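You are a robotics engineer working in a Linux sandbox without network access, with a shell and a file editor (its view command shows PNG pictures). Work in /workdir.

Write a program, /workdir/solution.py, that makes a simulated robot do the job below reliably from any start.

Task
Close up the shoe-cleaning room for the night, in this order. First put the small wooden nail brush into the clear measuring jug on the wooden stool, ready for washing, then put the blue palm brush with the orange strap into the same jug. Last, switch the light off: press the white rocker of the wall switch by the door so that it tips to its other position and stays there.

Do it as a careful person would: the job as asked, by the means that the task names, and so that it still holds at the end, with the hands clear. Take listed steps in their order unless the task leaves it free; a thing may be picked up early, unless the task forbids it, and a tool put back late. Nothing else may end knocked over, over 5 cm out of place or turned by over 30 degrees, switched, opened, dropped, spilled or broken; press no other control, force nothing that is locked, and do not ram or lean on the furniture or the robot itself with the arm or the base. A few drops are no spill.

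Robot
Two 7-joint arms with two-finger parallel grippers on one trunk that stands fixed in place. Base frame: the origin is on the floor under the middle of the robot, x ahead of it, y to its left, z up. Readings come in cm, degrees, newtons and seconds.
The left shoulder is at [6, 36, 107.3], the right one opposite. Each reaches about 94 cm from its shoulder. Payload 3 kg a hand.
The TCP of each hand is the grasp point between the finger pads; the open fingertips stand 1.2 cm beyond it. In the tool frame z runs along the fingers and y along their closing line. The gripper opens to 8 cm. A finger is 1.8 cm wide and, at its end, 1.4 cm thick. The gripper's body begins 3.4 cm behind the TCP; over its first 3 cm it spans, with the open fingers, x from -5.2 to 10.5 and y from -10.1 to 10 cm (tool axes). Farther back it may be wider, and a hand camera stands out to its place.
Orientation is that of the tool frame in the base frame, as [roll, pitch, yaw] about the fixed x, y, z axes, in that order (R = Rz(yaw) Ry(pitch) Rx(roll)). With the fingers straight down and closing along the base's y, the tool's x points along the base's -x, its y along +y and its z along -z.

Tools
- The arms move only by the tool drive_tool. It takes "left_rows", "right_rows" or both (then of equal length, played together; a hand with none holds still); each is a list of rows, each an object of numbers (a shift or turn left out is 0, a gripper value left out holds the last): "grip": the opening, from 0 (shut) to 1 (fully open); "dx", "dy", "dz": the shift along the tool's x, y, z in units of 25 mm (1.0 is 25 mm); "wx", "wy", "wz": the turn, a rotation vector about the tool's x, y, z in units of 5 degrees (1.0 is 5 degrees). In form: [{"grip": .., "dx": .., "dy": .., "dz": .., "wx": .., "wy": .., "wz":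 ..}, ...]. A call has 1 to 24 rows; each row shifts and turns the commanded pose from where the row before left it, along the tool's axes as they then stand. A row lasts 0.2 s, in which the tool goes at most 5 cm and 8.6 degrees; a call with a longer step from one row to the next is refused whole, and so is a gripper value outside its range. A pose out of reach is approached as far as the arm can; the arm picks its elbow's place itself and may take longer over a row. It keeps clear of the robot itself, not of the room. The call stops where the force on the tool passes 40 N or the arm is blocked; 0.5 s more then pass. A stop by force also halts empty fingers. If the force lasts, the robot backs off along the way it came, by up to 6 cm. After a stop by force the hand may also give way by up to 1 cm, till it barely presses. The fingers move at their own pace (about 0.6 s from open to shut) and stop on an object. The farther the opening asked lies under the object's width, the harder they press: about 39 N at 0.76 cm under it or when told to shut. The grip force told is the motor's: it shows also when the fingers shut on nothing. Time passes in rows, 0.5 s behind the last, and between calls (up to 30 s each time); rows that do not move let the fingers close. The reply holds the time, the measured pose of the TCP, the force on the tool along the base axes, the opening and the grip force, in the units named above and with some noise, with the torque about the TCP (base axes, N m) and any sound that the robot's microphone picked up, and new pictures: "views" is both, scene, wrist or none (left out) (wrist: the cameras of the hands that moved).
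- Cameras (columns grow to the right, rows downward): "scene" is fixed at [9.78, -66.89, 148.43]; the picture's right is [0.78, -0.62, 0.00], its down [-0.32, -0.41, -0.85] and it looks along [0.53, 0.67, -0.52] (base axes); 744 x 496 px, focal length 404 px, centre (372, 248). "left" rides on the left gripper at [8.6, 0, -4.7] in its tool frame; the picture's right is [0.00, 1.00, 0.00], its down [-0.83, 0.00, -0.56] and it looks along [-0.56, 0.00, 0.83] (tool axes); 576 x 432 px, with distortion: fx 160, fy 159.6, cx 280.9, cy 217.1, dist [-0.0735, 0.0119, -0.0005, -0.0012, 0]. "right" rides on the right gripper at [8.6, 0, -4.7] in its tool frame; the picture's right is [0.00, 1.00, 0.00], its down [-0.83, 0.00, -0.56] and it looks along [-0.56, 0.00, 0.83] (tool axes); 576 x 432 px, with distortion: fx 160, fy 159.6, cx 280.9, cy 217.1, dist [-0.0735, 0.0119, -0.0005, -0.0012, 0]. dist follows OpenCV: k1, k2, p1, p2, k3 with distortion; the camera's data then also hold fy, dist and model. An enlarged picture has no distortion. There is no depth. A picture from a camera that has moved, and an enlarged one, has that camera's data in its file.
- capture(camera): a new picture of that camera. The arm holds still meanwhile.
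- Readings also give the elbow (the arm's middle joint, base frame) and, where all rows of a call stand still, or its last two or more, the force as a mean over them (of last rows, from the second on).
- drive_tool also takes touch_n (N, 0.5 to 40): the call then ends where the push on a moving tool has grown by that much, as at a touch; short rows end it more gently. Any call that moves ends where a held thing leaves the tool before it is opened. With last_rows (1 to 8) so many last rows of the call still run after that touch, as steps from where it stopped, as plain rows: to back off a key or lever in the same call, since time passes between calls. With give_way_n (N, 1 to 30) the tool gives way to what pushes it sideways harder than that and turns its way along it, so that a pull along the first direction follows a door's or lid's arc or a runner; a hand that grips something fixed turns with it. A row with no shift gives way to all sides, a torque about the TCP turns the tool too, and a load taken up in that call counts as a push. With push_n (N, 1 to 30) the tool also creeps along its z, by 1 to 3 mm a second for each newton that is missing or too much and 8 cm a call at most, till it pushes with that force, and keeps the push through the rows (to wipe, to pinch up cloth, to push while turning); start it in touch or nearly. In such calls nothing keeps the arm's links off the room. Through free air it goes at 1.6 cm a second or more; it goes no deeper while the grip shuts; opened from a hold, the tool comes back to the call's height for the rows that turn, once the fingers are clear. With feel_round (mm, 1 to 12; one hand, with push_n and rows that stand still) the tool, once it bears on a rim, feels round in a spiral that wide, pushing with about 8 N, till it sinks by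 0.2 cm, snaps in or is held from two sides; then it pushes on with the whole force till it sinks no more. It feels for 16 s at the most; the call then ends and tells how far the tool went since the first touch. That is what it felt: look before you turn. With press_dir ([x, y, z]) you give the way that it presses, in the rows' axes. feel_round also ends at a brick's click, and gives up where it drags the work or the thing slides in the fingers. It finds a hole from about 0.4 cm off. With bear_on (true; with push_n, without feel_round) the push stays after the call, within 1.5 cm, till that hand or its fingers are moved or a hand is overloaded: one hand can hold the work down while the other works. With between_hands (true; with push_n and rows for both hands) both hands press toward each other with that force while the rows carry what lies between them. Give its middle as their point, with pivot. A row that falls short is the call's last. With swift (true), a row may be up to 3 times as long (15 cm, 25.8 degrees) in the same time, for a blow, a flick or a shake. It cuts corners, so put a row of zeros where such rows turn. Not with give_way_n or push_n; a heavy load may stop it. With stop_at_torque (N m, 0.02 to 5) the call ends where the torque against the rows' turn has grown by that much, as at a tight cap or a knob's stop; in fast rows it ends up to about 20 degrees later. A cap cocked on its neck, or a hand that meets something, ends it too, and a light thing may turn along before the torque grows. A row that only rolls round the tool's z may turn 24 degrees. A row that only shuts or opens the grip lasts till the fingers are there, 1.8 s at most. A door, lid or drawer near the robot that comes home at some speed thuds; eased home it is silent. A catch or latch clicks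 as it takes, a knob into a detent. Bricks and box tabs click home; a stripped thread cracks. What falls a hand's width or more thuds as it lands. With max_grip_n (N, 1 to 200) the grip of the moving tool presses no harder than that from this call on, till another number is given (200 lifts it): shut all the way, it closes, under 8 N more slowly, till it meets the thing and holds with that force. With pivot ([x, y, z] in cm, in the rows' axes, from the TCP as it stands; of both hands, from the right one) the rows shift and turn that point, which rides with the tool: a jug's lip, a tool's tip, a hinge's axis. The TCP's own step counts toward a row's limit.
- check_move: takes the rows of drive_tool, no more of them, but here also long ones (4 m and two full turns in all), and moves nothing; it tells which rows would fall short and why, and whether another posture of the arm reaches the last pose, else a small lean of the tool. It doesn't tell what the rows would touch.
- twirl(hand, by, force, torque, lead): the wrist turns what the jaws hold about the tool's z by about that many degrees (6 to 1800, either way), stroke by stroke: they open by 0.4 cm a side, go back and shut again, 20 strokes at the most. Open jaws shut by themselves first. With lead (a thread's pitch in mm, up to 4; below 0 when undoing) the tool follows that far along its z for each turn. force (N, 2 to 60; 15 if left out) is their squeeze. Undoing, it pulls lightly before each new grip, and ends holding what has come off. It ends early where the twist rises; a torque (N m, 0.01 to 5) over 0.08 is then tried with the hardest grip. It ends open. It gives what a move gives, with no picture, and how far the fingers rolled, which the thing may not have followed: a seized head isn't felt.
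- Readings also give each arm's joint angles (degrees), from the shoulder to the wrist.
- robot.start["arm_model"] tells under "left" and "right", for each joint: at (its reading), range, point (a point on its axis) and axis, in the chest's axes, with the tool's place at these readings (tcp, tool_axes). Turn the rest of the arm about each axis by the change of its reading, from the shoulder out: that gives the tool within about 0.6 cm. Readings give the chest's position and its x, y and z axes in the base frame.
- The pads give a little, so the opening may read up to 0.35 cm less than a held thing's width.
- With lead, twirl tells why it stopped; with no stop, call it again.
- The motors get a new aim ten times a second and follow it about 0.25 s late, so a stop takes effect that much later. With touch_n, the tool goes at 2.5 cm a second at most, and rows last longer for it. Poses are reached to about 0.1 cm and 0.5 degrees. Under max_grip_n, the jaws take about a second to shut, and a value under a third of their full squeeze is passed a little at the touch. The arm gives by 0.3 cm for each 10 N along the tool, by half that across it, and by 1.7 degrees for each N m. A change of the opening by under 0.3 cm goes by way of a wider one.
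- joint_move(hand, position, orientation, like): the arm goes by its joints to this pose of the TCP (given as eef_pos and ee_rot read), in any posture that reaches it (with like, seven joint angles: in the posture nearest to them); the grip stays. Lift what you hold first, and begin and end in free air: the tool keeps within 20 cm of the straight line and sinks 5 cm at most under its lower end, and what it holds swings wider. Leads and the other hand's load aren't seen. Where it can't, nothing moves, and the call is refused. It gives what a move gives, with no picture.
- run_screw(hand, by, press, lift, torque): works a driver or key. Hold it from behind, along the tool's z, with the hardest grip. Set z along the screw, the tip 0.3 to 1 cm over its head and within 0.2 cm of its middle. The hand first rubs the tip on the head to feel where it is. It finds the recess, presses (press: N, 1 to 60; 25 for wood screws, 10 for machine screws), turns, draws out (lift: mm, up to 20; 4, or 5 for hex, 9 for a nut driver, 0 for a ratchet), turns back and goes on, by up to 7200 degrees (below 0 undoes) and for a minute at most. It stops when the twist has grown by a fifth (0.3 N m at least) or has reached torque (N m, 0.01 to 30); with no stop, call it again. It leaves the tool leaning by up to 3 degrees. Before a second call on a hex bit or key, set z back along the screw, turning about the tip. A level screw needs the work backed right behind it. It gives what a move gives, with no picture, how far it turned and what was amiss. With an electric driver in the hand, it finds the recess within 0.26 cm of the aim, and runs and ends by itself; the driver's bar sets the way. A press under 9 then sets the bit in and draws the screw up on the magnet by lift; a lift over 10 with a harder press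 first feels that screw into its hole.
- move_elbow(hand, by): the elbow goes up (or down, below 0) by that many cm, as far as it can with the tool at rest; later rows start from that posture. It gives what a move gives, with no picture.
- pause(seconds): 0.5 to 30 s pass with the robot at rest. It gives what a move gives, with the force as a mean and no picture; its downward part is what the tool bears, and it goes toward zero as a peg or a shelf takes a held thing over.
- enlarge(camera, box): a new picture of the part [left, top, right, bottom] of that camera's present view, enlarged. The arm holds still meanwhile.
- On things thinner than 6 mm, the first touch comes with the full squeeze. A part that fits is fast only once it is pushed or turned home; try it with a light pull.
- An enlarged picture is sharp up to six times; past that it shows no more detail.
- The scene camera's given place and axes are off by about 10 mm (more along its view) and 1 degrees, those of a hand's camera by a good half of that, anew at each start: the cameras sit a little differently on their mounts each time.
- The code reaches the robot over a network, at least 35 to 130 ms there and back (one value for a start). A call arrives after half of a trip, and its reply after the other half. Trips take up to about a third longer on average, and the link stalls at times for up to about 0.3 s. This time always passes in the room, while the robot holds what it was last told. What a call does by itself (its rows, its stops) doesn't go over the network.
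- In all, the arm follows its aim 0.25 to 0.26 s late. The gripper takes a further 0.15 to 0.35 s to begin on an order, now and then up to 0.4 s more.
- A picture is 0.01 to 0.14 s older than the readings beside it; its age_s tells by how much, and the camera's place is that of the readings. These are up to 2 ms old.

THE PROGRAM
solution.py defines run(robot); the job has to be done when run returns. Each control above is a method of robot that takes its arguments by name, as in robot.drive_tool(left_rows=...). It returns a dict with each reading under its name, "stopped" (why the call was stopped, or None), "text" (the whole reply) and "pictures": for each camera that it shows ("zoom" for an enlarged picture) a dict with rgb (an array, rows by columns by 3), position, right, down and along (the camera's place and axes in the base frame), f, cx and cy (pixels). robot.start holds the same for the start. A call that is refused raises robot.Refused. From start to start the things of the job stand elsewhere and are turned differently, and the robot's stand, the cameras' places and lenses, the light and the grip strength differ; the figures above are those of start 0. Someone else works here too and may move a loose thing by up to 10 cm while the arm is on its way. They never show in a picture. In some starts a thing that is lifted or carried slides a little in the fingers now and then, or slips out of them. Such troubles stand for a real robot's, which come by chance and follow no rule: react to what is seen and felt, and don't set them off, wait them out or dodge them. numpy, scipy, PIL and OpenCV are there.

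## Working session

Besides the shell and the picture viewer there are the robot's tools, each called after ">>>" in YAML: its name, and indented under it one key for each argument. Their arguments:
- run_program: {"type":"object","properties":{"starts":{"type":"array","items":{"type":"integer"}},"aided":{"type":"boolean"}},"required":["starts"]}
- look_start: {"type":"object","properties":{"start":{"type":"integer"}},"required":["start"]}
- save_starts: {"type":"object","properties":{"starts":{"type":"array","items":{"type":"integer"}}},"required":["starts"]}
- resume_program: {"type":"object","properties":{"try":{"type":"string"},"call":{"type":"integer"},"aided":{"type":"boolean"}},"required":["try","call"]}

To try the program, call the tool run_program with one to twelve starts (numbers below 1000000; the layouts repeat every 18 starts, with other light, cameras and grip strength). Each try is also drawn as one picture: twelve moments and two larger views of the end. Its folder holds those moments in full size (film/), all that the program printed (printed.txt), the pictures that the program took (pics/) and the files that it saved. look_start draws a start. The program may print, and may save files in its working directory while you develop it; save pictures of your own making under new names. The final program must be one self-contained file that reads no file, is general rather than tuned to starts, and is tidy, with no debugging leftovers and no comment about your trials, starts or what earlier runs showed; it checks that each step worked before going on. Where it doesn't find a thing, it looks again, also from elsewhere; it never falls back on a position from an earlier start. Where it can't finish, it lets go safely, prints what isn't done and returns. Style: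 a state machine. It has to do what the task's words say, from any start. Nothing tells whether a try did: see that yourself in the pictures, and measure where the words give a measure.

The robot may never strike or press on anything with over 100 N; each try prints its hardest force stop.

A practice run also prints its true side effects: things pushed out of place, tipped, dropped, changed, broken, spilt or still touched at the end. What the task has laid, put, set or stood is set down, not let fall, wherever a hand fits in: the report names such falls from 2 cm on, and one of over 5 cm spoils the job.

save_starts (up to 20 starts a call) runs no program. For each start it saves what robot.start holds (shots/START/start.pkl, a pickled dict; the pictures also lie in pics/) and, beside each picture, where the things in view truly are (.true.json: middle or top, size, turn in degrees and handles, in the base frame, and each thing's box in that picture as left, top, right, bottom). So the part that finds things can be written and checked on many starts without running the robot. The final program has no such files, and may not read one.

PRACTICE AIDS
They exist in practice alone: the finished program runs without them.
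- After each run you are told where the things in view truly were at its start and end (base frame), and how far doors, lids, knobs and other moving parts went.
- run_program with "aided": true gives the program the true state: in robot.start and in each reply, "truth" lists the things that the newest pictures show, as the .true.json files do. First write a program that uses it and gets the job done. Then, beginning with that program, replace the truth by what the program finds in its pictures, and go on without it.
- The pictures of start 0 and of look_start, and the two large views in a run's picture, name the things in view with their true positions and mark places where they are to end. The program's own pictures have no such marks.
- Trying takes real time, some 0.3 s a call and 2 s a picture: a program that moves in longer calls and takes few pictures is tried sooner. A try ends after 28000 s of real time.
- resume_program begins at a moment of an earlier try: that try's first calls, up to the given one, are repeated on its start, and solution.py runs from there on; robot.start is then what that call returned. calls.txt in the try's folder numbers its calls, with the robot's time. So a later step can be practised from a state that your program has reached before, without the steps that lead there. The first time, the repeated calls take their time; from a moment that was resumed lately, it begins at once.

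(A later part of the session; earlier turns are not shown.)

```bash
cd /workdir && cat src/00_head.py src/60_arm.py src/70_plan.py
```

```text
"""Close up the shoe-cleaning room: both brushes into the jug, then the light off.

All lengths are in cm and all angles in radians unless a name says degrees.
Places are in the robot's base frame. A pose is a 4 x 4 matrix.
"""
import contextlib
import itertools
from typing import NamedTuple

import cv2
import numpy as np
from scipy.optimize import least_squares
from scipy.spatial.transform import Rotation

HANDS = ("left", "right")
UP = np.array([0.0, 0.0, 1.0])
FINGERS_DOWN = np.diag([-1.0, 1.0, -1.0])


class Trouble(Exception):
    """A step cannot be done as things stand."""


# ---------------------------------------------------------------- geometry

def turn(axis, angle):
    """Rotation matrices about the x, y or z axis."""
    return Rotation.from_rotvec(np.multiply.outer(angle, np.eye(3)["xyz".index(axis)])).as_matrix()


def make_pose(position, axes):
    position, axes = np.asarray(position, float), np.asarray(axes, float)
    pose = np.zeros(np.broadcast_shapes(position.shape[:-1], axes.shape[:-2]) + (4, 4))
    pose[..., :3, :3], pose[..., :3, 3], pose[..., 3, 3] = axes, position, 1.0
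    return pose


def shifted(pose, shift):
    """The pose moved by a shift along the base axes."""
    return make_pose(pose[..., :3, 3] + shift, pose[..., :3, :3])


def place(pose, points):
    """Points of a pose's own frame in the outer frame."""
    return points @ np.swapaxes(pose[..., :3, :3], -1, -2) + pose[..., None, :3, 3]


def unit(vector):
    return vector / np.linalg.norm(vector, axis=-1, keepdims=True)


def heading(pose):
    """The bearing of a pose's x axis."""
    return np.arctan2(pose[1, 0], pose[0, 0])


def excess(value, limit, scale):
    """The cost of a value that lies over its limit."""
    return (np.maximum(value - limit, 0) / scale) ** 2


def gap(a, b):
    """Distance and angle between two poses."""
    return (np.linalg.norm(a[:3, 3] - b[:3, 3]),
            Rotation.from_matrix(a[:3, :3].T @ b[:3, :3]).magnitude())


def between(a, b, step, degrees):
    """Evenly spaced poses after a, up to and including b."""
    distance, angle = gap(a, b)
    count = max(1, int(np.ceil(max(distance / step, np.degrees(angle) / degrees))))
    share = np.arange(1, count + 1)[:, None] / count
    spin = Rotation.from_matrix(a[:3, :3].T @ b[:3, :3]).as_rotvec()
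    return make_pose(a[:3, 3] + share * (b[:3, 3] - a[:3, 3]),
                     a[:3, :3] @ Rotation.from_rotvec(share * spin).as_matrix())


def corners(low, high):
    return np.array(list(itertools.product(*zip(low, high))), float)


def corner_distance(aside, over):
    """Signed distance to a square corner, from the signed distances to its two faces."""
    return np.hypot(np.maximum(aside, 0), np.maximum(over, 0)) + np.minimum(np.maximum(aside, over), 0)


def box_distance(points, low, high):
    """Signed distance from points to a box along the axes."""
    out = np.maximum(np.asarray(low) - points, points - np.asarray(high))
    return np.linalg.norm(np.maximum(out, 0), axis=-1) + np.minimum(out.max(axis=-1), 0)


# ---------------------------------------------------------------- the robot

FULL_OPENING = 8.0
WRIST_BACK, WRIST_ASIDE, WRIST_RADIUS = 20.7, 8.8, 6.5
WRIST_SWINGS = np.radians([-5.0, 17.0, 39.0])  # how far the arm holds its wrist's joint off the line to its shoulder
UPPER_ARM, FOREARM = 32.7, 39.3
PLATFORM = ((-60.0, -50.0, 0.0), (17.0, 50.0, 74.0))  # the robot's own table, with all under it
REST_PLACE, REST_JOINTS = np.array([42.0, 30.0, 112.0]), [0, -35, 0, 145, 0, 70, 0]


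class Arm:
    """One arm with its gripper."""

    def __init__(self, robot, name):
        self.robot, self.name = robot, name
        self.readings = robot.start
        self.shoulder = np.add(robot.start["chest position"], robot.start["arm_model"][name]["point"][0])
        self.side = np.sign(self.shoulder[1])
        self.aim = self.pose()

    def reading(self, name):
        return self.readings[f"{self.name}_{name}"]

    def pose(self):
        return make_pose(self.reading("eef_pos"),
                         Rotation.from_euler("xyz", self.reading("ee_rot"), degrees=True).as_matrix())

    def holding(self):
        return 1.5 < self.reading("width") < FULL_OPENING - 1.0 and self.reading("grip_force") > 5.0

    def easy_yaw(self, positions):
        """The yaw of the hand at which its last joint stands in the middle of its range."""
        x, y, _ = np.moveaxis(positions - self.shoulder, -1, 0)
        return np.arctan2(y, x) - self.side * np.pi / 4

    def twist(self, poses):
        """How far the hand is turned from its easy yaw."""
        spin = poses[..., :3, :3] @ FINGERS_DOWN
        yaw = np.arctan2(spin[..., 1, 0] - spin[..., 0, 1], spin[..., 0, 0] + spin[..., 1, 1])
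        return (yaw - self.easy_yaw(poses[..., :3, 3]) + np.pi) % (2 * np.pi) - np.pi

    def strain(self, poses):
        """A cost that grows as the arm nears the ends of its joints; zero where it is at ease."""
        fingers = poses[..., :3, 2]
        flange = poses[..., :3, 3] - WRIST_BACK * fingers - self.shoulder
        lean = np.arctan2(np.sum(fingers[..., :2] * unit(flange[..., :2]), axis=-1), -fingers[..., 2])
        out = np.linalg.norm(flange[..., :2], axis=-1) - WRIST_ASIDE * np.cos(lean)
        up = flange[..., 2] - WRIST_ASIDE * np.sin(lean)
        span = np.hypot(out, up)
        bend = np.arccos(np.minimum((span ** 2 + FOREARM ** 2 - UPPER_ARM ** 2) / (2 * span * FOREARM), 1.0))
        backward = np.degrees(bend + lean - np.arctan2(up, out))
        return excess(span, 66, 3) + excess(backward, 93, 15) + excess(np.degrees(np.abs(self.twist(poses))), 110, 25)

    def wrist(self, poses):
        """The middle of the wrist behind the hand, and the places between which its joint may lie beside that."""
        fingers = poses[..., None, :3, 2]
        flange = poses[..., None, :3, 3] - WRIST_BACK * fingers
        across = unit(np.cross(UP, flange - self.shoulder))
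        inward = unit(np.cross(across, fingers))
        swing = self.side * WRIST_SWINGS[:, None] + 0.7 * np.sum(fingers * across, axis=-1, keepdims=True)
        joint = flange + WRIST_ASIDE * (np.cos(swing) * inward + np.sin(swing) * np.cross(fingers, inward))
        return np.concatenate([flange, joint], axis=-2)

    def rows(self, path):
        rows = []
        for start, end in zip([self.aim, *path], path):
            step = np.linalg.inv(start) @ end
            values = np.append(step[:3, 3] / 2.5, Rotation.from_matrix(step[:3, :3]).as_rotvec(degrees=True) / 5)
            rows.append(dict(zip(("dx", "dy", "dz", "wx", "wy", "wz"), values.tolist())))
        return rows

    def can_follow(self, waypoints):
        reply = self.robot.check_move(**{f"{self.name}_rows": self.rows(waypoints)})
        if DEBUG: LOG.append(('check', self.name, reply["text"][:250]))
        return "fall short" not in reply["text"]

    def drive(self, rows, **options):
        self.readings = self.robot.drive_tool(**{f"{self.name}_rows": rows}, **options)

    def try_move(self, waypoints, step=4.0, **options):
        """Go through the waypoints in straight lines; tells whether the hand got there unhindered."""
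        if gap(self.aim, self.pose())[0] > 0.2:
            self.aim = self.pose()
        path = [pose for start, end in zip([self.aim, *waypoints], waypoints) if max(gap(start, end)) > 1e-3
                for pose in between(start, end, step, 7.0)]
        for first in range(0, len(path), 24):
            part = path[first:first + 24]
            self.drive(self.rows(part), **options)
            distance, angle = gap(self.pose(), part[-1])
            if self.readings["stopped"] or distance > 1.0 or angle > np.radians(4):
                self.aim = self.pose()
                return False
            self.aim = part[-1]
        return True

    def hindrance(self):
        return self.readings["stopped"] or "the arm fell short"

    def move(self, waypoints, step=4.0, **options):
        if not self.try_move(waypoints, step, **options):
            raise Trouble(f"the {self.name} hand did not get there: {self.hindrance()}")

    def unwind(self):
        """At rest, bring the elbow back over the shoulder if it has crept round. The hand ends where it is."""
        if abs(self.reading("joint angles")[0]) > 25:
            with contextlib.suppress(self.robot.Refused):
                self.readings = self.robot.joint_move(hand=self.name, position=self.reading("eef_pos"),
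                                                      orientation=self.reading("ee_rot"), like=REST_JOINTS)
                self.aim = self.pose()

    def set_opening(self, opening):
        self.drive([{"grip": min(opening / FULL_OPENING, 1.0)}])


class Eyes:
    """The scene camera and the cameras on the hands."""

    def __init__(self, robot, arms):
        self.robot = robot
        self.arms = {arm.name: arm for arm in arms}
        self.wide = {name: View(Camera(), robot.start["pictures"][name]) for name in ("scene", *self.arms)}
        self.mounts = {arm.name: np.linalg.inv(arm.pose()) @ self.wide[arm.name].told for arm in arms}
        self.trusted = []  # the names of the cameras whose mounts have been measured

    def look(self, points, names=None):
        """Enlarged pictures round these points, from those of the cameras that face them."""
        views = []
        for name in names or self.trusted:
            wide = self.wide[name]
            if name in self.arms:
                wide.told = self.arms[name].pose() @ self.mounts[name]
            pixels = np.clip(wide.project(points), 0, wide.size)
            low, high = pixels.min(axis=0), pixels.max(axis=0)
            if np.all(high - low > 4):
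                half = wide.size / 2 * max(1 / 6, *((high - low) / wide.size))
                middle = np.clip((low + high) / 2, half, wide.size - half)
                reply = self.robot.enlarge(camera=name, box=[int(edge) for edge in (*middle - half, *middle + half)])
                views.append(View(wide.camera, reply["pictures"]["zoom"]))
        return views

    def light_level(self):
        return self.robot.capture(camera="scene")["pictures"]["scene"]["rgb"].mean()


# ---------------------------------------------------------------- room for the hand

WALL_BEHIND_ROCKER = 1.3
DOOR_CORNER = np.array([-10.7, -19.3])  # from the switch to the corner of the door's frame, which juts from the wall
HAND_RADIUS = 11.5
RELEASE_OPENING = 0.7
FINGERTIP, PUSH_RUN_UP, PUSH_LENGTH = 0.9, 1.1, 6.0


def surface(low, high):
    """Points about a centimetre apart on the faces of a box."""
    points = np.array(list(itertools.product(
        *(np.linspace(a, b, int(np.ceil((b - a) / 1.2)) + 1) for a, b in zip(low, high)))))
    return points[box_distance(points, low, high) > -1e-6]


HAND_BODY = np.vstack([surface(*box) for box in (
    ((-1.9, -10.15, -4.5), (1.9, 10.15, -3.4)),  # front of the gripper
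    ((-2.8, -10.3, -11.0), (2.8, 10.3, -5.5)),  # its back
    ((-5.25, -1.6, -8.2), (-3.0, 1.6, -4.5)),  # box on its side
    ((7.5, -1.3, -8.4), (11.0, 1.3, -4.8)),  # camera
    ((3.0, -0.8, -10.0), (7.5, 0.8, -6.5)),  # camera's stalk
    ((-4.4, -9.0, -15.2), (4.4, 9.0, -11.2)),  # flange
)])


def hand_points(opening):
    fingers = [(x, side * (opening / 2 + outer * np.interp(z, (-2.3, 1.2), (2.6, 1.45))), z)
               for x in (-1.0, 1.0) for side in (-1, 1) for outer in (0, 1) for z in np.linspace(-3.4, 1.2, 10)]
    return np.vstack([fingers, HAND_BODY])


OPEN_HAND = hand_points(FULL_OPENING)


def tightness(clearance):
    return excess(-clearance, -3.0, 1.0) + excess(-clearance, -1.0, 0.2)


class Room:
    """Where things were last seen."""

    def __init__(self):
        self.stool = self.switch = self.proud_half = self.jug = None
        self.lying = {}

    def fixed_clearance(self, poses, points):
        """How far these points of the tool, and the wrist, stay from the wall, the door and the robot's table."""
        def wall_distance(spots):
            x, y = np.moveaxis(spots[..., :2] - self.switch[:2], -1, 0)
            return np.minimum(WALL_BEHIND_ROCKER - x, corner_distance(DOOR_CORNER[0] - x, y - DOOR_CORNER[1]))

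        spots = place(poses, points)
        wrist = wall_distance(poses[..., :3, 3] - WRIST_BACK * poses[..., :3, 2]) - WRIST_RADIUS
        return np.minimum(np.minimum(wall_distance(spots), box_distance(spots, *PLATFORM)).min(axis=-1), wrist)

    def crowding(self, poses, points, brush, from_above=True):
        """A cost for the hand coming close to anything but this brush at these poses."""
        spots = place(poses, points)
        clearances = [self.fixed_clearance(poses, points), jug_distance(spots, self.jug, from_above).min(axis=-1)]
        clearances += [other.distance(spots, pose).min(axis=-1) + 1.0
                       for other, pose in self.lying.items() if other is not brush]
        return sum(map(tightness, clearances))

    def hardship(self, arm, poses):
        """A cost for an arm's strain at these poses, and for its wrist coming close to the jug or its own table."""
        wrist = arm.wrist(poses)
        return (arm.strain(poses) + tightness(jug_distance(wrist, self.jug).min(axis=-1) - WRIST_RADIUS)
                + excess(-box_distance(wrist, *PLATFORM).min(axis=-1), -12.0, 0.8))

    def raised(self, pose, points):
        """The pose, lifted where need be till these points of the tool pass over the jug."""
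        lowest = place(pose, points)[:, 2].min()
        return shifted(pose, max(self.stool.height + JUG_HEIGHT + 3.0 - lowest, 0.0) * UP)

    def route(self, arm, start, goal, points):
        """Waypoints over the jug to the goal, or to over it. The hand turns upright, well over the stool."""
        start, goal = self.raised(start, points), self.raised(goal, points)
        distance, angle = gap(start, goal)
        if distance < 5.0 and angle < np.radians(12):
            return [start, goal]
        ends, room, to_door = [], HAND_RADIUS + 2.5, unit(np.array([1.0, -1.0]))
        for pose in (start, goal):
            spot = pose[:3, 3].copy()
            spot[:2] = np.clip(spot[:2], self.stool.low + 9.0, self.stool.high - 9.0)
            spot[0] = np.clip(spot[0], PLATFORM[1][0] + room, self.switch[0] - room)
            spot[:2] -= to_door * max(room + to_door @ (spot[:2] - self.switch[:2] - DOOR_CORNER), 0.0)
            out = spot[:2] - arm.shoulder[:2]
            spot[:2] = arm.shoulder[:2] + unit(out) * np.clip(np.linalg.norm(out), 30.0, 68.0)
            ends.append(np.append(spot, arm.easy_yaw(pose[:3, 3]) + arm.twist(pose)))
        upright = [self.raised(make_pose(spot, turn("z", yaw) @ FINGERS_DOWN), points)
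                   for *spot, yaw in np.linspace(*ends, 3)]
        return [start, make_pose(upright[0][:3, 3], start[:3, :3]), *upright,
                make_pose(upright[-1][:3, 3], goal[:3, :3]), goal]

    def passable(self, arm, waypoints):
        """Whether an arm can go through these waypoints without its hand meeting what is fixed."""
        path = np.concatenate([between(start, end, 2.0, 7.0) for start, end in zip(waypoints, waypoints[1:])])
        return self.fixed_clearance(path, OPEN_HAND).min() > 0.5 and arm.can_follow(waypoints)


class Plan(NamedTuple):
    """A pose of one hand, with its opening and the pose that the brush has in it."""
    cost: float
    arm: Arm
    pose: np.ndarray
    opening: float
    held: np.ndarray


class Push(NamedTuple):
    """A pose of one open hand, the shift with which it pushes from there, and where that leaves the brush."""
    cost: float
    arm: Arm
    pose: np.ndarray
    shift: np.ndarray
    end: np.ndarray


def plan_grasps(room, arms, brush, pose, limit=30.0):
    """Ways to take a brush that lies at this pose across its back, the best first.

    Where the jug or the wall is in the way, the hand leans along the brush, takes it toward one
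    end, and comes a little askew; the shutting fingers then turn the brush square to themselves.
    """
    frame, corner = brush.footprint(pose)
    opening = min(2 * corner[1] + 2.8, FULL_OPENING)
    points = hand_points(opening)
    flip, pitch, end, skew, roll = np.transpose(list(itertools.product(
        (0, 1), np.linspace(-2 / 3, 1, 6), np.linspace(-1, 1, 5), np.linspace(-1, 1, 5), (-1, 0, 1))))
    level = frame[:3, :3] @ turn("z", np.pi * flip) @ FINGERS_DOWN
    askew = turn("z", np.radians(20) * skew)
    axes = askew @ level @ turn("x", np.radians(8) * roll) @ turn("y", np.radians(45) * pitch)
    spots = frame[:3, 3] + (corner[0] - 2.0) * end[:, None] * level[:, :, 0]
    spots[:, 2] = np.maximum(pose[2, 3] - 0.1, room.stool.height + 0.5 - (axes[:, 2] @ points.T).min(axis=1))
    poses = make_pose(spots, axes)
    gripped = make_pose(spots, askew) @ shifted(pose, -spots)
    held = np.linalg.inv(poses) @ gripped
    before, after = (jug_distance(place(at, brush.body), room.jug, False).min(axis=-1) for at in (pose, gripped))
    cost = (1.5 * pitch ** 2 + 1.5 * end ** 2 + 2.5 * skew ** 2 + 1.5 * roll ** 2
            + excess(spots[:, 2] - pose[2, 3], 0.4, 0.3) + room.crowding(poses, points, brush)
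            + excess(-brush.distance(place(poses, points), pose).min(axis=1), -0.6, 0.2)
            + excess(-after, -min(before, 0.3), 0.15))
    over_jug = room.jug[:3, 3] + JUG_HEIGHT * UP
    plans = []
    for arm in arms:
        release = make_pose(over_jug, turn("z", arm.easy_yaw(over_jug)) @ FINGERS_DOWN)
        travel = np.linalg.norm(pose[:3, 3] - arm.shoulder) / 100 + np.abs(arm.twist(poses)) / 10
        total = cost + room.hardship(arm, poses) + min(arm.strain(release), 8.0) / 2 + travel
        plans += [Plan(total[k], arm, poses[k], opening, held[k]) for k in np.flatnonzero(total < limit)]
    return sorted(plans, key=lambda plan: plan.cost)


def plan_side_step(room, brush, pose, points):
    """The pose close by from which these points of the tool can rise without brushing the jug."""
    shifts = level_grid((-4, -4), (4.1, 4.1), 0.0, 0.5).reshape(-1, 3)
    poses = shifted(pose, shifts)
    cost = (2.0 * np.linalg.norm(shifts, axis=1) + room.crowding(poses, points, brush)
            + excess(-room.stool.inset(poses[:, :3, 3]), -2.0, 0.5))
    return poses[cost.argmin()]


def plan_releases(room, arm, brush, held, width, start):
    """Ways to hold the brush as deep in the jug as the fingers go, the best first."""
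    load = place(held, brush.body)
    points = np.vstack([load, hand_points(width + RELEASE_OPENING)])
    near = points[points[:, 2] > -9.0]
    heights = JUG_HEIGHT + np.arange(-3.0, 4.0, 0.25)
    yaws = make_pose(room.jug[:3, 3], turn("z", arm.easy_yaw(room.jug[:3, 3]) + np.radians(range(-150, 151, 15))))
    plans = []
    for pitch, roll in itertools.product((-20, -10, 0, 10, 20), (-8, 0, 8)):
        axes = FINGERS_DOWN @ turn("x", np.radians(roll)) @ turn("y", np.radians(pitch))
        hanging = load @ axes.T
        middle = (hanging.min(axis=0) + hanging.max(axis=0)) / 2
        poses = make_pose([(*-share * middle[:2], height) for share in (1.0, 0.8, 0.6) for height in heights], axes)
        depth = JUG_HEIGHT - poses[:, 2, 3] - hanging[:, 2].min()
        cost = (excess(-mouth_distance(place(poses, near)).min(axis=1), -0.75, 0.2) + excess(-depth, -2.0, 0.5)
                + excess(-mouth_distance(place(poses, load)).min(axis=1), -1.2, 0.4)
                - 0.5 * depth + (pitch / 15) ** 2 + (roll / 8) ** 2)
        poses = yaws @ poses[cost.argmin()]
        total = (cost.min() + room.hardship(arm, poses) + excess(-room.fixed_clearance(poses, points), -3.0, 0.5)
                 + 0.5 * np.abs(arm.twist(poses) - arm.twist(start)))
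        plans += [Plan(total[k], arm, poses[k], width + RELEASE_OPENING, held) for k in np.flatnonzero(total < 20)]
    return sorted(plans, key=lambda plan: plan.cost)


def foresee_push(room, brush, pose, line):
    """The poses that a brush takes as a fingertip goes along a line, and how far other things push it aside."""
    frame, corner = brush.footprint(pose)
    lying, core, spread = np.linalg.inv(frame) @ pose, corner[:2] - 1.0, np.sum(corner[:2] ** 2) / 3
    posts = [(room.jug[:3, 3], JUG_FOOT), (place(room.jug, HANDLE_LINE[-1:, :1] * (1, 0, 0))[0], HANDLE_HALF_WIDTH)]
    posts += [(lies[:3, 3], other.half[1]) for other, lies in room.lying.items() if other is not brush]
    poses, rubbing = [], 0.0
    for tip in line:
        for post, (spot, radius) in enumerate([(tip, FINGERTIP), *posts]):
            local = (spot - frame[:3, 3]) @ frame[:3, :2]
            touch = np.clip(local, -core, core)
            distance = np.linalg.norm(touch - local)
            if 0 < distance < radius + 1.0:
                way = (touch - local) / distance
                lever = touch[0] * way[1] - touch[1] * way[0]
                give = (radius + 1.0 - distance) / (1 + lever ** 2 / spread)
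                frame = frame @ make_pose((*give * way, 0.0), turn("z", give * lever / spread))
                rubbing += give * (post > 0)
        poses.append(frame @ lying)
    return poses, rubbing


def push_lines(brush, pose):
    """Lines that begin just clear of a brush and run through its middle or its ends, from all sides."""
    frame, corner = brush.footprint(pose)
    for bearing, aside in itertools.product(np.radians(range(0, 360, 30)), (-0.7, 0.0, 0.7)):
        way, across = turn("z", bearing).T[:2]
        spots = place(frame, aside * (corner @ np.abs(across)) * across - np.outer(np.arange(0, 10, 0.1), way))
        start = spots[np.argmax(brush.distance(spots, pose) > FINGERTIP + PUSH_RUN_UP)]
        yield np.linspace(start, start + PUSH_LENGTH * frame[:3, :3] @ way, 31)


def plan_pushes(room, arms, brush, pose):
    """Ways to push a brush with one finger toward where it can be taken."""
    yaw, pitch, side = np.transpose(list(itertools.product(range(0, 360, 15), range(-30, 46, 15), (-1, 1))))
    axes = turn("z", np.radians(yaw)) @ FINGERS_DOWN @ turn("y", np.radians(pitch))
    tips = np.column_stack([-0.6 * np.sign(pitch), side * (FULL_OPENING / 2 + 0.7), np.full(len(side), 1.0)])
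    tips = np.einsum("kij,kj->ki", axes, tips)
    lowest = (axes[:, 2] @ OPEN_HAND.T).min(axis=1)
    pushes = []
    for line in push_lines(brush, pose):
        lies, rubbing = foresee_push(room, brush, pose, line)
        end, shift = lies[-1], line[-1] - line[0]
        if rubbing > 4.0 or room.stool.inset(end[:3, 3]) < min(room.stool.inset(pose[:3, 3]) - 0.5, 6.0):
            continue
        spots = line[0] - tips
        spots[:, 2] = room.stool.height + 0.8 - lowest
        poses = make_pose(spots, axes)
        cost = (pitch / 30) ** 2 + excess(tips[:, 2] - lowest, 1.2, 0.1) + room.crowding(poses, OPEN_HAND, brush)
        poses, cost = poses[cost < 60], cost[cost < 60]
        for step, margin in ((0, 0.6), (15, -0.6), (30, -0.6)):
            moved = shifted(poses, line[step] - line[0])
            cost += excess(-brush.distance(place(moved, OPEN_HAND), lies[step]).min(axis=-1), -margin, 0.2)
            cost += room.crowding(moved, OPEN_HAND, brush, from_above=False) * (step > 0) / 2
        if np.any(cost < 60):
            bother = 5.0 * rubbing + 20.0 * np.log1p(plan_grasps(room, arms, brush, end, np.inf)[0].cost / 10)
            for arm in arms:
                total = cost + np.maximum(room.hardship(arm, poses), room.hardship(arm, shifted(poses, shift)))
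                pushes += [Push(total[k] + bother, arm, poses[k], shift, end) for k in np.flatnonzero(total < 60)]
    return pushes


def alike(plan, other):
    return plan.arm is other.arm and gap(plan.pose, other.pose)[1] < np.radians(9)


def first_feasible(plans, feasible, tries=40):
    """The first plan that passes the test; those much like one that failed are skipped."""
    failed = []
    for plan in plans:
        if len(failed) == tries:
            break
        if not any(alike(plan, other) for other in failed):
            if feasible(plan):
                return plan
            failed.append(plan)
    return None


def same_plan(plans, old):
    """The plan that stands where an earlier one did, and is not much worse, or None."""
    close = [(gap(plan.pose, old.pose), plan) for plan in plans if plan.arm is old.arm and plan.cost < old.cost + 4.0]
    close = [(distance + 10 * angle, plan) for (distance, angle), plan in close
             if distance < 1.0 and angle < np.radians(6)]
    return min(close, key=lambda item: item[0])[1] if close else None
```

```bash
cd /workdir && cat src/80_job.py
```

```text
# ---------------------------------------------------------------- the job

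BRUSHES = (NAIL_BRUSH, PALM_BRUSH)
MOST_BALKS, MOST_SETBACKS, MOST_STEPS = 3, 14, 160
TOUCH = 3.0
IN_JUG = "in the jug"


def pitched(degrees):
    """The fingers, from straight down, raised toward the wall."""
    return turn("y", -np.radians(degrees)) @ FINGERS_DOWN


def region(centre, half):
    return corners(centre - half, centre + half)


def lookouts(arm, stool):
    """Two places over the stool from which a hand's camera sees it from different sides."""
    for aside, yaw, pitch in ((10.0, -50, 0), (5.0, 50, 20)):
        yield make_pose(stool.middle + (0.0, arm.side * aside, 38.0),
                        turn("z", arm.side * np.radians(yaw)) @ FINGERS_DOWN @ turn("y", np.radians(pitch)))


class Job:
    """A state machine: each state is a method that returns the next state, or None at the end."""

    def __init__(self, robot):
        self.arms = [Arm(robot, name) for name in HANDS]
        self.eyes = Eyes(robot, self.arms)
        self.room = Room()
        self.arm = self.arms[1]
        self.brush = self.grasp = self.release = self.held = None
        self.spare_place = None  # the pose in which the hand can set down what it holds
        self.in_jug = set()
        self.balked = []  # grasps that the arm could not carry through
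        self.pushes = []  # those made so far, so that one that did not help is not made again
        self.lit_level = robot.start["pictures"]["scene"]["rgb"].mean()
        self.light_off = False

    def run(self):
        state, steps, setbacks = self.survey, 0, 0
        while state is not None:
            steps += 1
            if steps > MOST_STEPS or setbacks > MOST_SETBACKS:
                state = self.give_up
            try:
                state = state()
            except (Trouble, self.eyes.robot.Refused) as trouble:
                print(f"{state.__name__}: {trouble}")
                setbacks += 1
                state = None if state == self.give_up else self.recover
        for brush in BRUSHES:
            if brush not in self.in_jug:
                print(f"Not done: the {brush.name} is not in the jug.")
        print("Done: both brushes are in the jug and the light is off." if self.light_off
              else "Not done: the light is still on.")

    # ------------------------------------------------------------ moving

    def bulk(self, arm):
        """The points of a hand and of what it holds, in the tool's frame."""
        if arm is self.arm and self.held is not None:
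            return np.vstack([hand_points(arm.reading("width")), place(self.held, self.brush.body)])
        return OPEN_HAND

    def travel(self, arm, goal, **options):
        arm.move(self.room.route(arm, arm.aim, goal, self.bulk(arm)), **options)

    def rest(self, arm):
        """Take a hand out of the way, to where its camera overlooks the stool."""
        goal = make_pose(REST_PLACE * (1, arm.side, 1), FINGERS_DOWN)
        if self.room.switch is None:
            arm.move([make_pose(np.maximum(arm.aim[:3, 3], goal[:3, 3] * UP - 15), arm.aim[:3, :3]), goal])
        elif max(gap(arm.aim, goal)) > 0.5:
            self.travel(arm, goal)
        arm.unwind()

    def take_arm(self, arm):
        if arm is not self.arm:
            self.rest(self.arm)
        self.arm = arm

    def reach_over(self, arm, pose, opening):
        self.take_arm(arm)
        self.travel(arm, pose)
        arm.set_opening(opening)

    def lower(self, waypoints, step, slack):
        """Come down gently; tells whether the hand got to the end, or within the slack of its height."""
        return (self.arm.try_move(waypoints, step, touch_n=TOUCH)
                or abs(self.arm.aim[2, 3] - waypoints[-1][2, 3]) < slack)

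    def let_go(self):
        """Open the fingers by no more than it takes to free them."""
        if self.arm.reading("grip_force") > 5.0:
            opening = min(self.arm.reading("width") + RELEASE_OPENING, FULL_OPENING)
            self.arm.drive([{"grip": opening / FULL_OPENING}, {}, {}, {}])
        self.held = None

    def set_down(self):
        self.travel(self.arm, self.spare_place, step=3.0)
        self.arm.try_move([shifted(self.spare_place, -0.3 * UP)], 0.4, touch_n=TOUCH)
        self.let_go()

    # ------------------------------------------------------------ looking

    def stool_views(self, names=None):
        return self.eyes.look(self.room.stool.corners(rise=JUG_HEIGHT, margin=2.0), names)

    def search(self, name, finder):
        """Seek a thing on the stool, from where the cameras are and then from elsewhere."""
        found = finder(self.stool_views())
        for arm in self.arms:
            for pose in lookouts(arm, self.room.stool):
                if found is None:
                    self.take_arm(arm)
                    self.travel(arm, pose)
                    found = finder(self.stool_views())
        if found is None:
            raise Trouble(f"the {name} is not to be seen")
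        return found

    def track_jug(self):
        """Look whether the jug has been moved; tells whether it was seen."""
        stool, last = self.room.stool, self.room.jug
        jug = find_jug(self.eyes.look(region(last[:3, 3] + 7 * UP, (11, 11, 8))), stool, last)
        if jug is None or gap(jug, last)[0] > 2.0:
            jug = find_jug(self.stool_views(), stool, last)
        self.room.jug = last if jug is None else jug
        return jug is not None

    def track_brush(self):
        """Look whether the brush that is to be taken has been moved."""
        last = self.room.lying[self.brush]
        pose = refind_brush(self.brush, self.eyes.look(region(last[:3, 3], (7, 7, 3))), last)
        if pose is None:
            pose = self.whereabouts(self.brush, self.stool_views())
        if pose is None or pose is IN_JUG:
            raise Trouble(f"the {self.brush.name} is out of sight")
        self.room.lying[self.brush] = pose

    def whereabouts(self, brush, views):
        """The pose of a brush that lies beside the jug or on its rim, IN_JUG, or None."""
        def beside_jug(pose):
            return pose is not None and np.linalg.norm((pose - jug)[:2, 3]) > JUG_FOOT + 1.0

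        stool, jug = self.room.stool, self.room.jug
        pose = find_brush(brush, views, stool)
        if beside_jug(pose):
            return pose
        pose = find_brush(brush, views, stool, JUG_HEIGHT)
        if pose is not None and jug_distance(pose[:3, 3], jug) < 4.0:
            return pose
        if brush in self.in_jug or shows_in_jug(brush, views, jug) > 5.0:
            return IN_JUG
        pose = find_brush(brush, views, stool, upturned=True)
        return pose if beside_jug(pose) else None

    # ------------------------------------------------------------ states

    def survey(self):
        """Find the stool, and measure the cameras' mounts on the marks in its top."""
        reach = corners((*ARMS_REACH[0], STOOL_HEIGHT), (*ARMS_REACH[1], STOOL_HEIGHT))
        overviews = self.eyes.look(reach, HANDS)
        stool = find_stool(overviews, STOOL_HEIGHT)
        if stool is None:
            raise Trouble("the stool is not to be seen")
        top = stool.corners(margin=4.0)
        views = self.eyes.look(top, ("right", "left", "scene"))
        for view in views:
            measure_tint(view, stool)
        for arm in self.arms:
            arm.move([make_pose((stool.middle[0], arm.aim[1, 3], 100.0), FINGERS_DOWN)])
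            for pose in lookouts(arm, stool):
                arm.move([pose])
                views += self.eyes.look(top, [arm.name])
            self.rest(arm)
        agreeing = calibrate(views, stool)
        self.eyes.trusted = [name for name, wide in self.eyes.wide.items() if wide.camera in agreeing]
        if not set(HANDS) <= set(self.eyes.trusted):
            raise Trouble("the hands' cameras do not agree on the stool")
        self.room.stool = find_stool(overviews, stool.height) or stool
        return self.locate_switch

    def locate_switch(self):
        """Find the switch, and with it the wall, and see which half of the rocker stands out."""
        nearest = self.room.stool.high[0] - 2.0
        wall = corners((nearest + 10, *WALL_PATCH[0]), (nearest + 10, *WALL_PATCH[1]))
        self.take_arm(self.arms[1])
        views = []
        for y, z in ((-32, 130), (-12, 118), (-22, 112), (-5, 130), (-40, 118)):
            self.arm.move([make_pose((min(nearest - 15, 50.0), y, z), pitched(45))])
            views = views[-1:] + self.eyes.look(wall, [self.arm.name])
            guess, clarity = find_switch(views, nearest) if len(views) == 2 else (None, 0.0)
            if clarity > 0.55:
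                break
        else:
            raise Trouble("the switch is not to be seen")
        views = []
        for aside in (13.0, -13.0):
            self.arm.move([make_pose(guess + (-17.0, aside, 6.0), pitched(45))])
            views += self.eyes.look(region(guess, 6.0), [self.arm.name])
        switch, proud_half, fit = fit_rocker(views, guess)
        if fit < 0.55:
            raise Trouble("the rocker is not to be made out")
        self.room.switch, self.room.proud_half = switch, proud_half
        return self.take_stock

    def take_stock(self):
        """See where the jug and the brushes are, and choose what is to be done next."""
        room = self.room
        self.rest(self.arm)
        room.jug = self.search("jug", lambda views: find_jug(views, room.stool, room.jug))
        room.lying = {}
        for brush in BRUSHES:
            where = self.search(brush.name, lambda views: self.whereabouts(brush, views))
            if where is IN_JUG:
                self.in_jug.add(brush)
            else:
                self.in_jug.discard(brush)
                room.lying[brush] = where
        self.brush = next(iter(room.lying), None)
        return self.press_switch if self.brush is None else self.approach

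    def approach(self):
        """Choose a grasp that an arm can carry through, and go to over it."""
        room = self.room
        if len(self.balked) >= MOST_BALKS:
            self.balked.clear()
            return self.push_clear

        def feasible(grasp):
            arm, width = grasp.arm, 2 * self.brush.half[1]
            bulk = np.vstack([hand_points(width), place(grasp.held, self.brush.body)])
            there = room.route(arm, arm.aim, grasp.pose, OPEN_HAND) + [grasp.pose]
            return room.passable(arm, there) and first_feasible(
                plan_releases(room, arm, self.brush, grasp.held, width, grasp.pose),
                lambda release: room.passable(arm, there + room.route(arm, grasp.pose, release.pose, bulk)
                                              + [release.pose]), tries=6) is not None

        grasps = sorted(plan_grasps(room, self.arms, self.brush, room.lying[self.brush]),
                        key=lambda grasp: grasp.cost + 4.0 * sum(alike(grasp, other) for other in self.balked))
        self.grasp = first_feasible(grasps, feasible)
        if self.grasp is None:
            return self.push_clear
        self.reach_over(self.grasp.arm, self.grasp.pose, self.grasp.opening)
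        return self.close_in

    def push_clear(self):
        """Push a brush that the fingers cannot get round to where there is room for them."""
        room = self.room
        jug, pose = room.jug, room.lying[self.brush]
        pushes = sorted(plan_pushes(room, self.arms, self.brush, pose), key=lambda push: push.cost + 15.0 * sum(
            np.abs(push.end - other.end).max() < 0.5 for other in self.pushes))
        push = first_feasible(pushes, lambda push: room.passable(
            push.arm,
            room.route(push.arm, push.arm.aim, push.pose, OPEN_HAND) + [push.pose, shifted(push.pose, push.shift)]))
        if push is None:
            raise Trouble(f"there is no way to get at the {self.brush.name}")
        self.reach_over(push.arm, push.pose, FULL_OPENING)
        self.track_jug()
        self.track_brush()
        if max(gap(room.jug, jug)[0], gap(room.lying[self.brush], pose)[0]) > 0.8:
            return self.approach
        self.pushes.append(push)
        if not self.lower([push.pose], 0.4, 0.4):
            raise Trouble(f"the finger did not get to the {self.brush.name}: {push.arm.hindrance()}")
        push.arm.try_move([shifted(push.pose, push.shift)], 0.4, touch_n=TOUCH)
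        push.arm.move([push.pose], 1.0)
        return self.take_stock

    def close_in(self):
        """Come down round the brush in two stages, looking before each whether all is still in place."""
        for rise, step in ((3.5, 1.0), (0.0, 0.4)):
            self.track_jug()
            self.track_brush()
            grasp = same_plan(plan_grasps(self.room, [self.arm], self.brush, self.room.lying[self.brush]), self.grasp)
            if grasp is None:
                return self.approach
            self.grasp = grasp
            above = make_pose((*grasp.pose[:2, 3], self.arm.aim[2, 3]), grasp.pose[:3, :3])
            if not self.lower([above, shifted(grasp.pose, rise * UP)], step, 0.4):
                self.balked.append(grasp)
                raise Trouble(f"the fingers did not get round the {self.brush.name}: {self.arm.hindrance()}")
        return self.pick_up

    def pick_up(self):
        """Shut the fingers and lift the brush a little, out from under the jug's rim."""
        arm = self.arm
        arm.set_opening(0.0)
        if arm.holding():
            self.held = self.grasp.held
            del self.room.lying[self.brush]
            self.spare_place = plan_side_step(self.room, self.brush, arm.aim, self.bulk(arm))
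            arm.move([shifted(arm.aim, UP), shifted(self.spare_place, 3.0 * UP)], 1.0)
        if not arm.holding():
            raise Trouble(f"the {self.brush.name} is not in the fingers")
        return self.carry

    def releases(self):
        return plan_releases(self.room, self.arm, self.brush, self.held, self.arm.reading("width"), self.arm.aim)

    def carry(self):
        """Bring the brush to over the jug."""
        self.release = first_feasible(self.releases(), lambda release: self.room.passable(
            self.arm, self.room.route(self.arm, self.arm.aim, release.pose, self.bulk(self.arm)) + [release.pose]))
        if self.release is None:
            return self.put_back
        self.travel(self.arm, self.release.pose, step=3.0)
        return self.take_aim

    def take_aim(self):
        """See where the jug is and how the brush lies in the fingers by now."""
        if not self.track_jug():
            for pose in lookouts(self.arm, self.room.stool):
                self.travel(self.arm, pose, step=3.0)
                if self.track_jug():
                    return self.carry
            return self.put_back
        tool = self.arm.pose()
        views = self.eyes.look(region((tool @ self.held)[:3, 3], self.brush.half[0] + 1.5))
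        held = find_held_brush(self.brush, views, tool, self.held)
        if held is None:
            return self.put_back
        self.held = held
        self.release = same_plan(self.releases(), self.release)
        return self.carry if self.release is None else self.put_in

    def put_in(self):
        """Lower the brush into the jug as far as the fingers go, and let go of it there."""
        arm, goal, jug = self.arm, self.release.pose, self.room.jug
        arm.move([make_pose((*goal[:2, 3], arm.aim[2, 3]), goal[:3, :3])], 1.0)
        if not self.lower([goal], 0.4, 1.0):
            raise Trouble(f"the {self.brush.name} did not go in: {arm.hindrance()}")
        if self.track_jug() and gap(self.room.jug, jug)[0] > 1.5:
            return self.carry
        self.let_go()
        arm.move([shifted(arm.aim, 4.0 * UP)], 1.0)
        return self.check_jug

    def put_back(self):
        """Set the brush down where it was taken, to take it afresh."""
        self.set_down()
        self.balked.append(self.grasp)
        raise Trouble(f"the {self.brush.name} could not be brought into the jug as it was held")

    def check_jug(self):
        """Look down into the jug."""
        self.arm.set_opening(FULL_OPENING)
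        self.arm.move([shifted(self.arm.aim, 6.0 * UP)])
        views = self.eyes.look(region(self.room.jug[:3, 3] + 6 * UP, 7.0))
        if self.whereabouts(self.brush, views) is IN_JUG:
            self.in_jug.add(self.brush)
            self.balked.clear()
        return self.take_stock

    def press_switch(self):
        """Creep onto the half of the rocker that stands out till it clicks, and see the room go dark."""
        self.take_arm(self.arms[1])
        arm, axes = self.arm, pitched(70)
        edge = axes @ (-0.9, 0.0, 1.2)  # the edge of the fingertips that meets the rocker
        flush = make_pose(self.room.switch + self.room.proud_half * 0.7 * ROCKER_HALF_HEIGHT * UP - edge, axes)
        arm.set_opening(0.0)
        arm.move([shifted(flush, (-15.0, 0, 0)), shifted(flush, (-4.0, 0, 0))])
        arm.move([shifted(flush, (-1.3, 0, 0))], 0.3, touch_n=TOUCH)
        for depth in np.arange(-1.2, 0.7, 0.1):
            moved = arm.try_move([shifted(flush, (depth, 0, 0))], touch_n=5.0)
            if not moved or "click" in str(arm.readings.get("heard")) or arm.reading("wrist_force")[0] < -5.0:
                break
        arm.move([shifted(arm.aim, (-8.0, 0, 0))], 2.0)
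        self.rest(arm)
        self.light_off = self.eyes.light_level() < 0.5 * self.lit_level
        if not self.light_off:
            self.room.switch = None
            raise Trouble("the light did not go out")
        return None

    def recover(self):
        """Get clear of whatever is near, and take the job up again where it stands."""
        if self.room.stool is None or self.room.switch is None:
            for arm in self.arms:
                self.rest(arm)
            return self.survey if self.room.stool is None else self.locate_switch
        self.arm.drive([{}])
        if self.held is not None and self.arm.holding():
            return self.carry
        self.let_go()
        return self.take_stock

    def give_up(self):
        """Set down what is held, and draw the hands back."""
        if self.held is not None and self.arm.holding():
            self.set_down()
        self.let_go()
        for arm in self.arms:
            self.rest(arm)
        return None


def run(robot):
    Job(robot).run()
```

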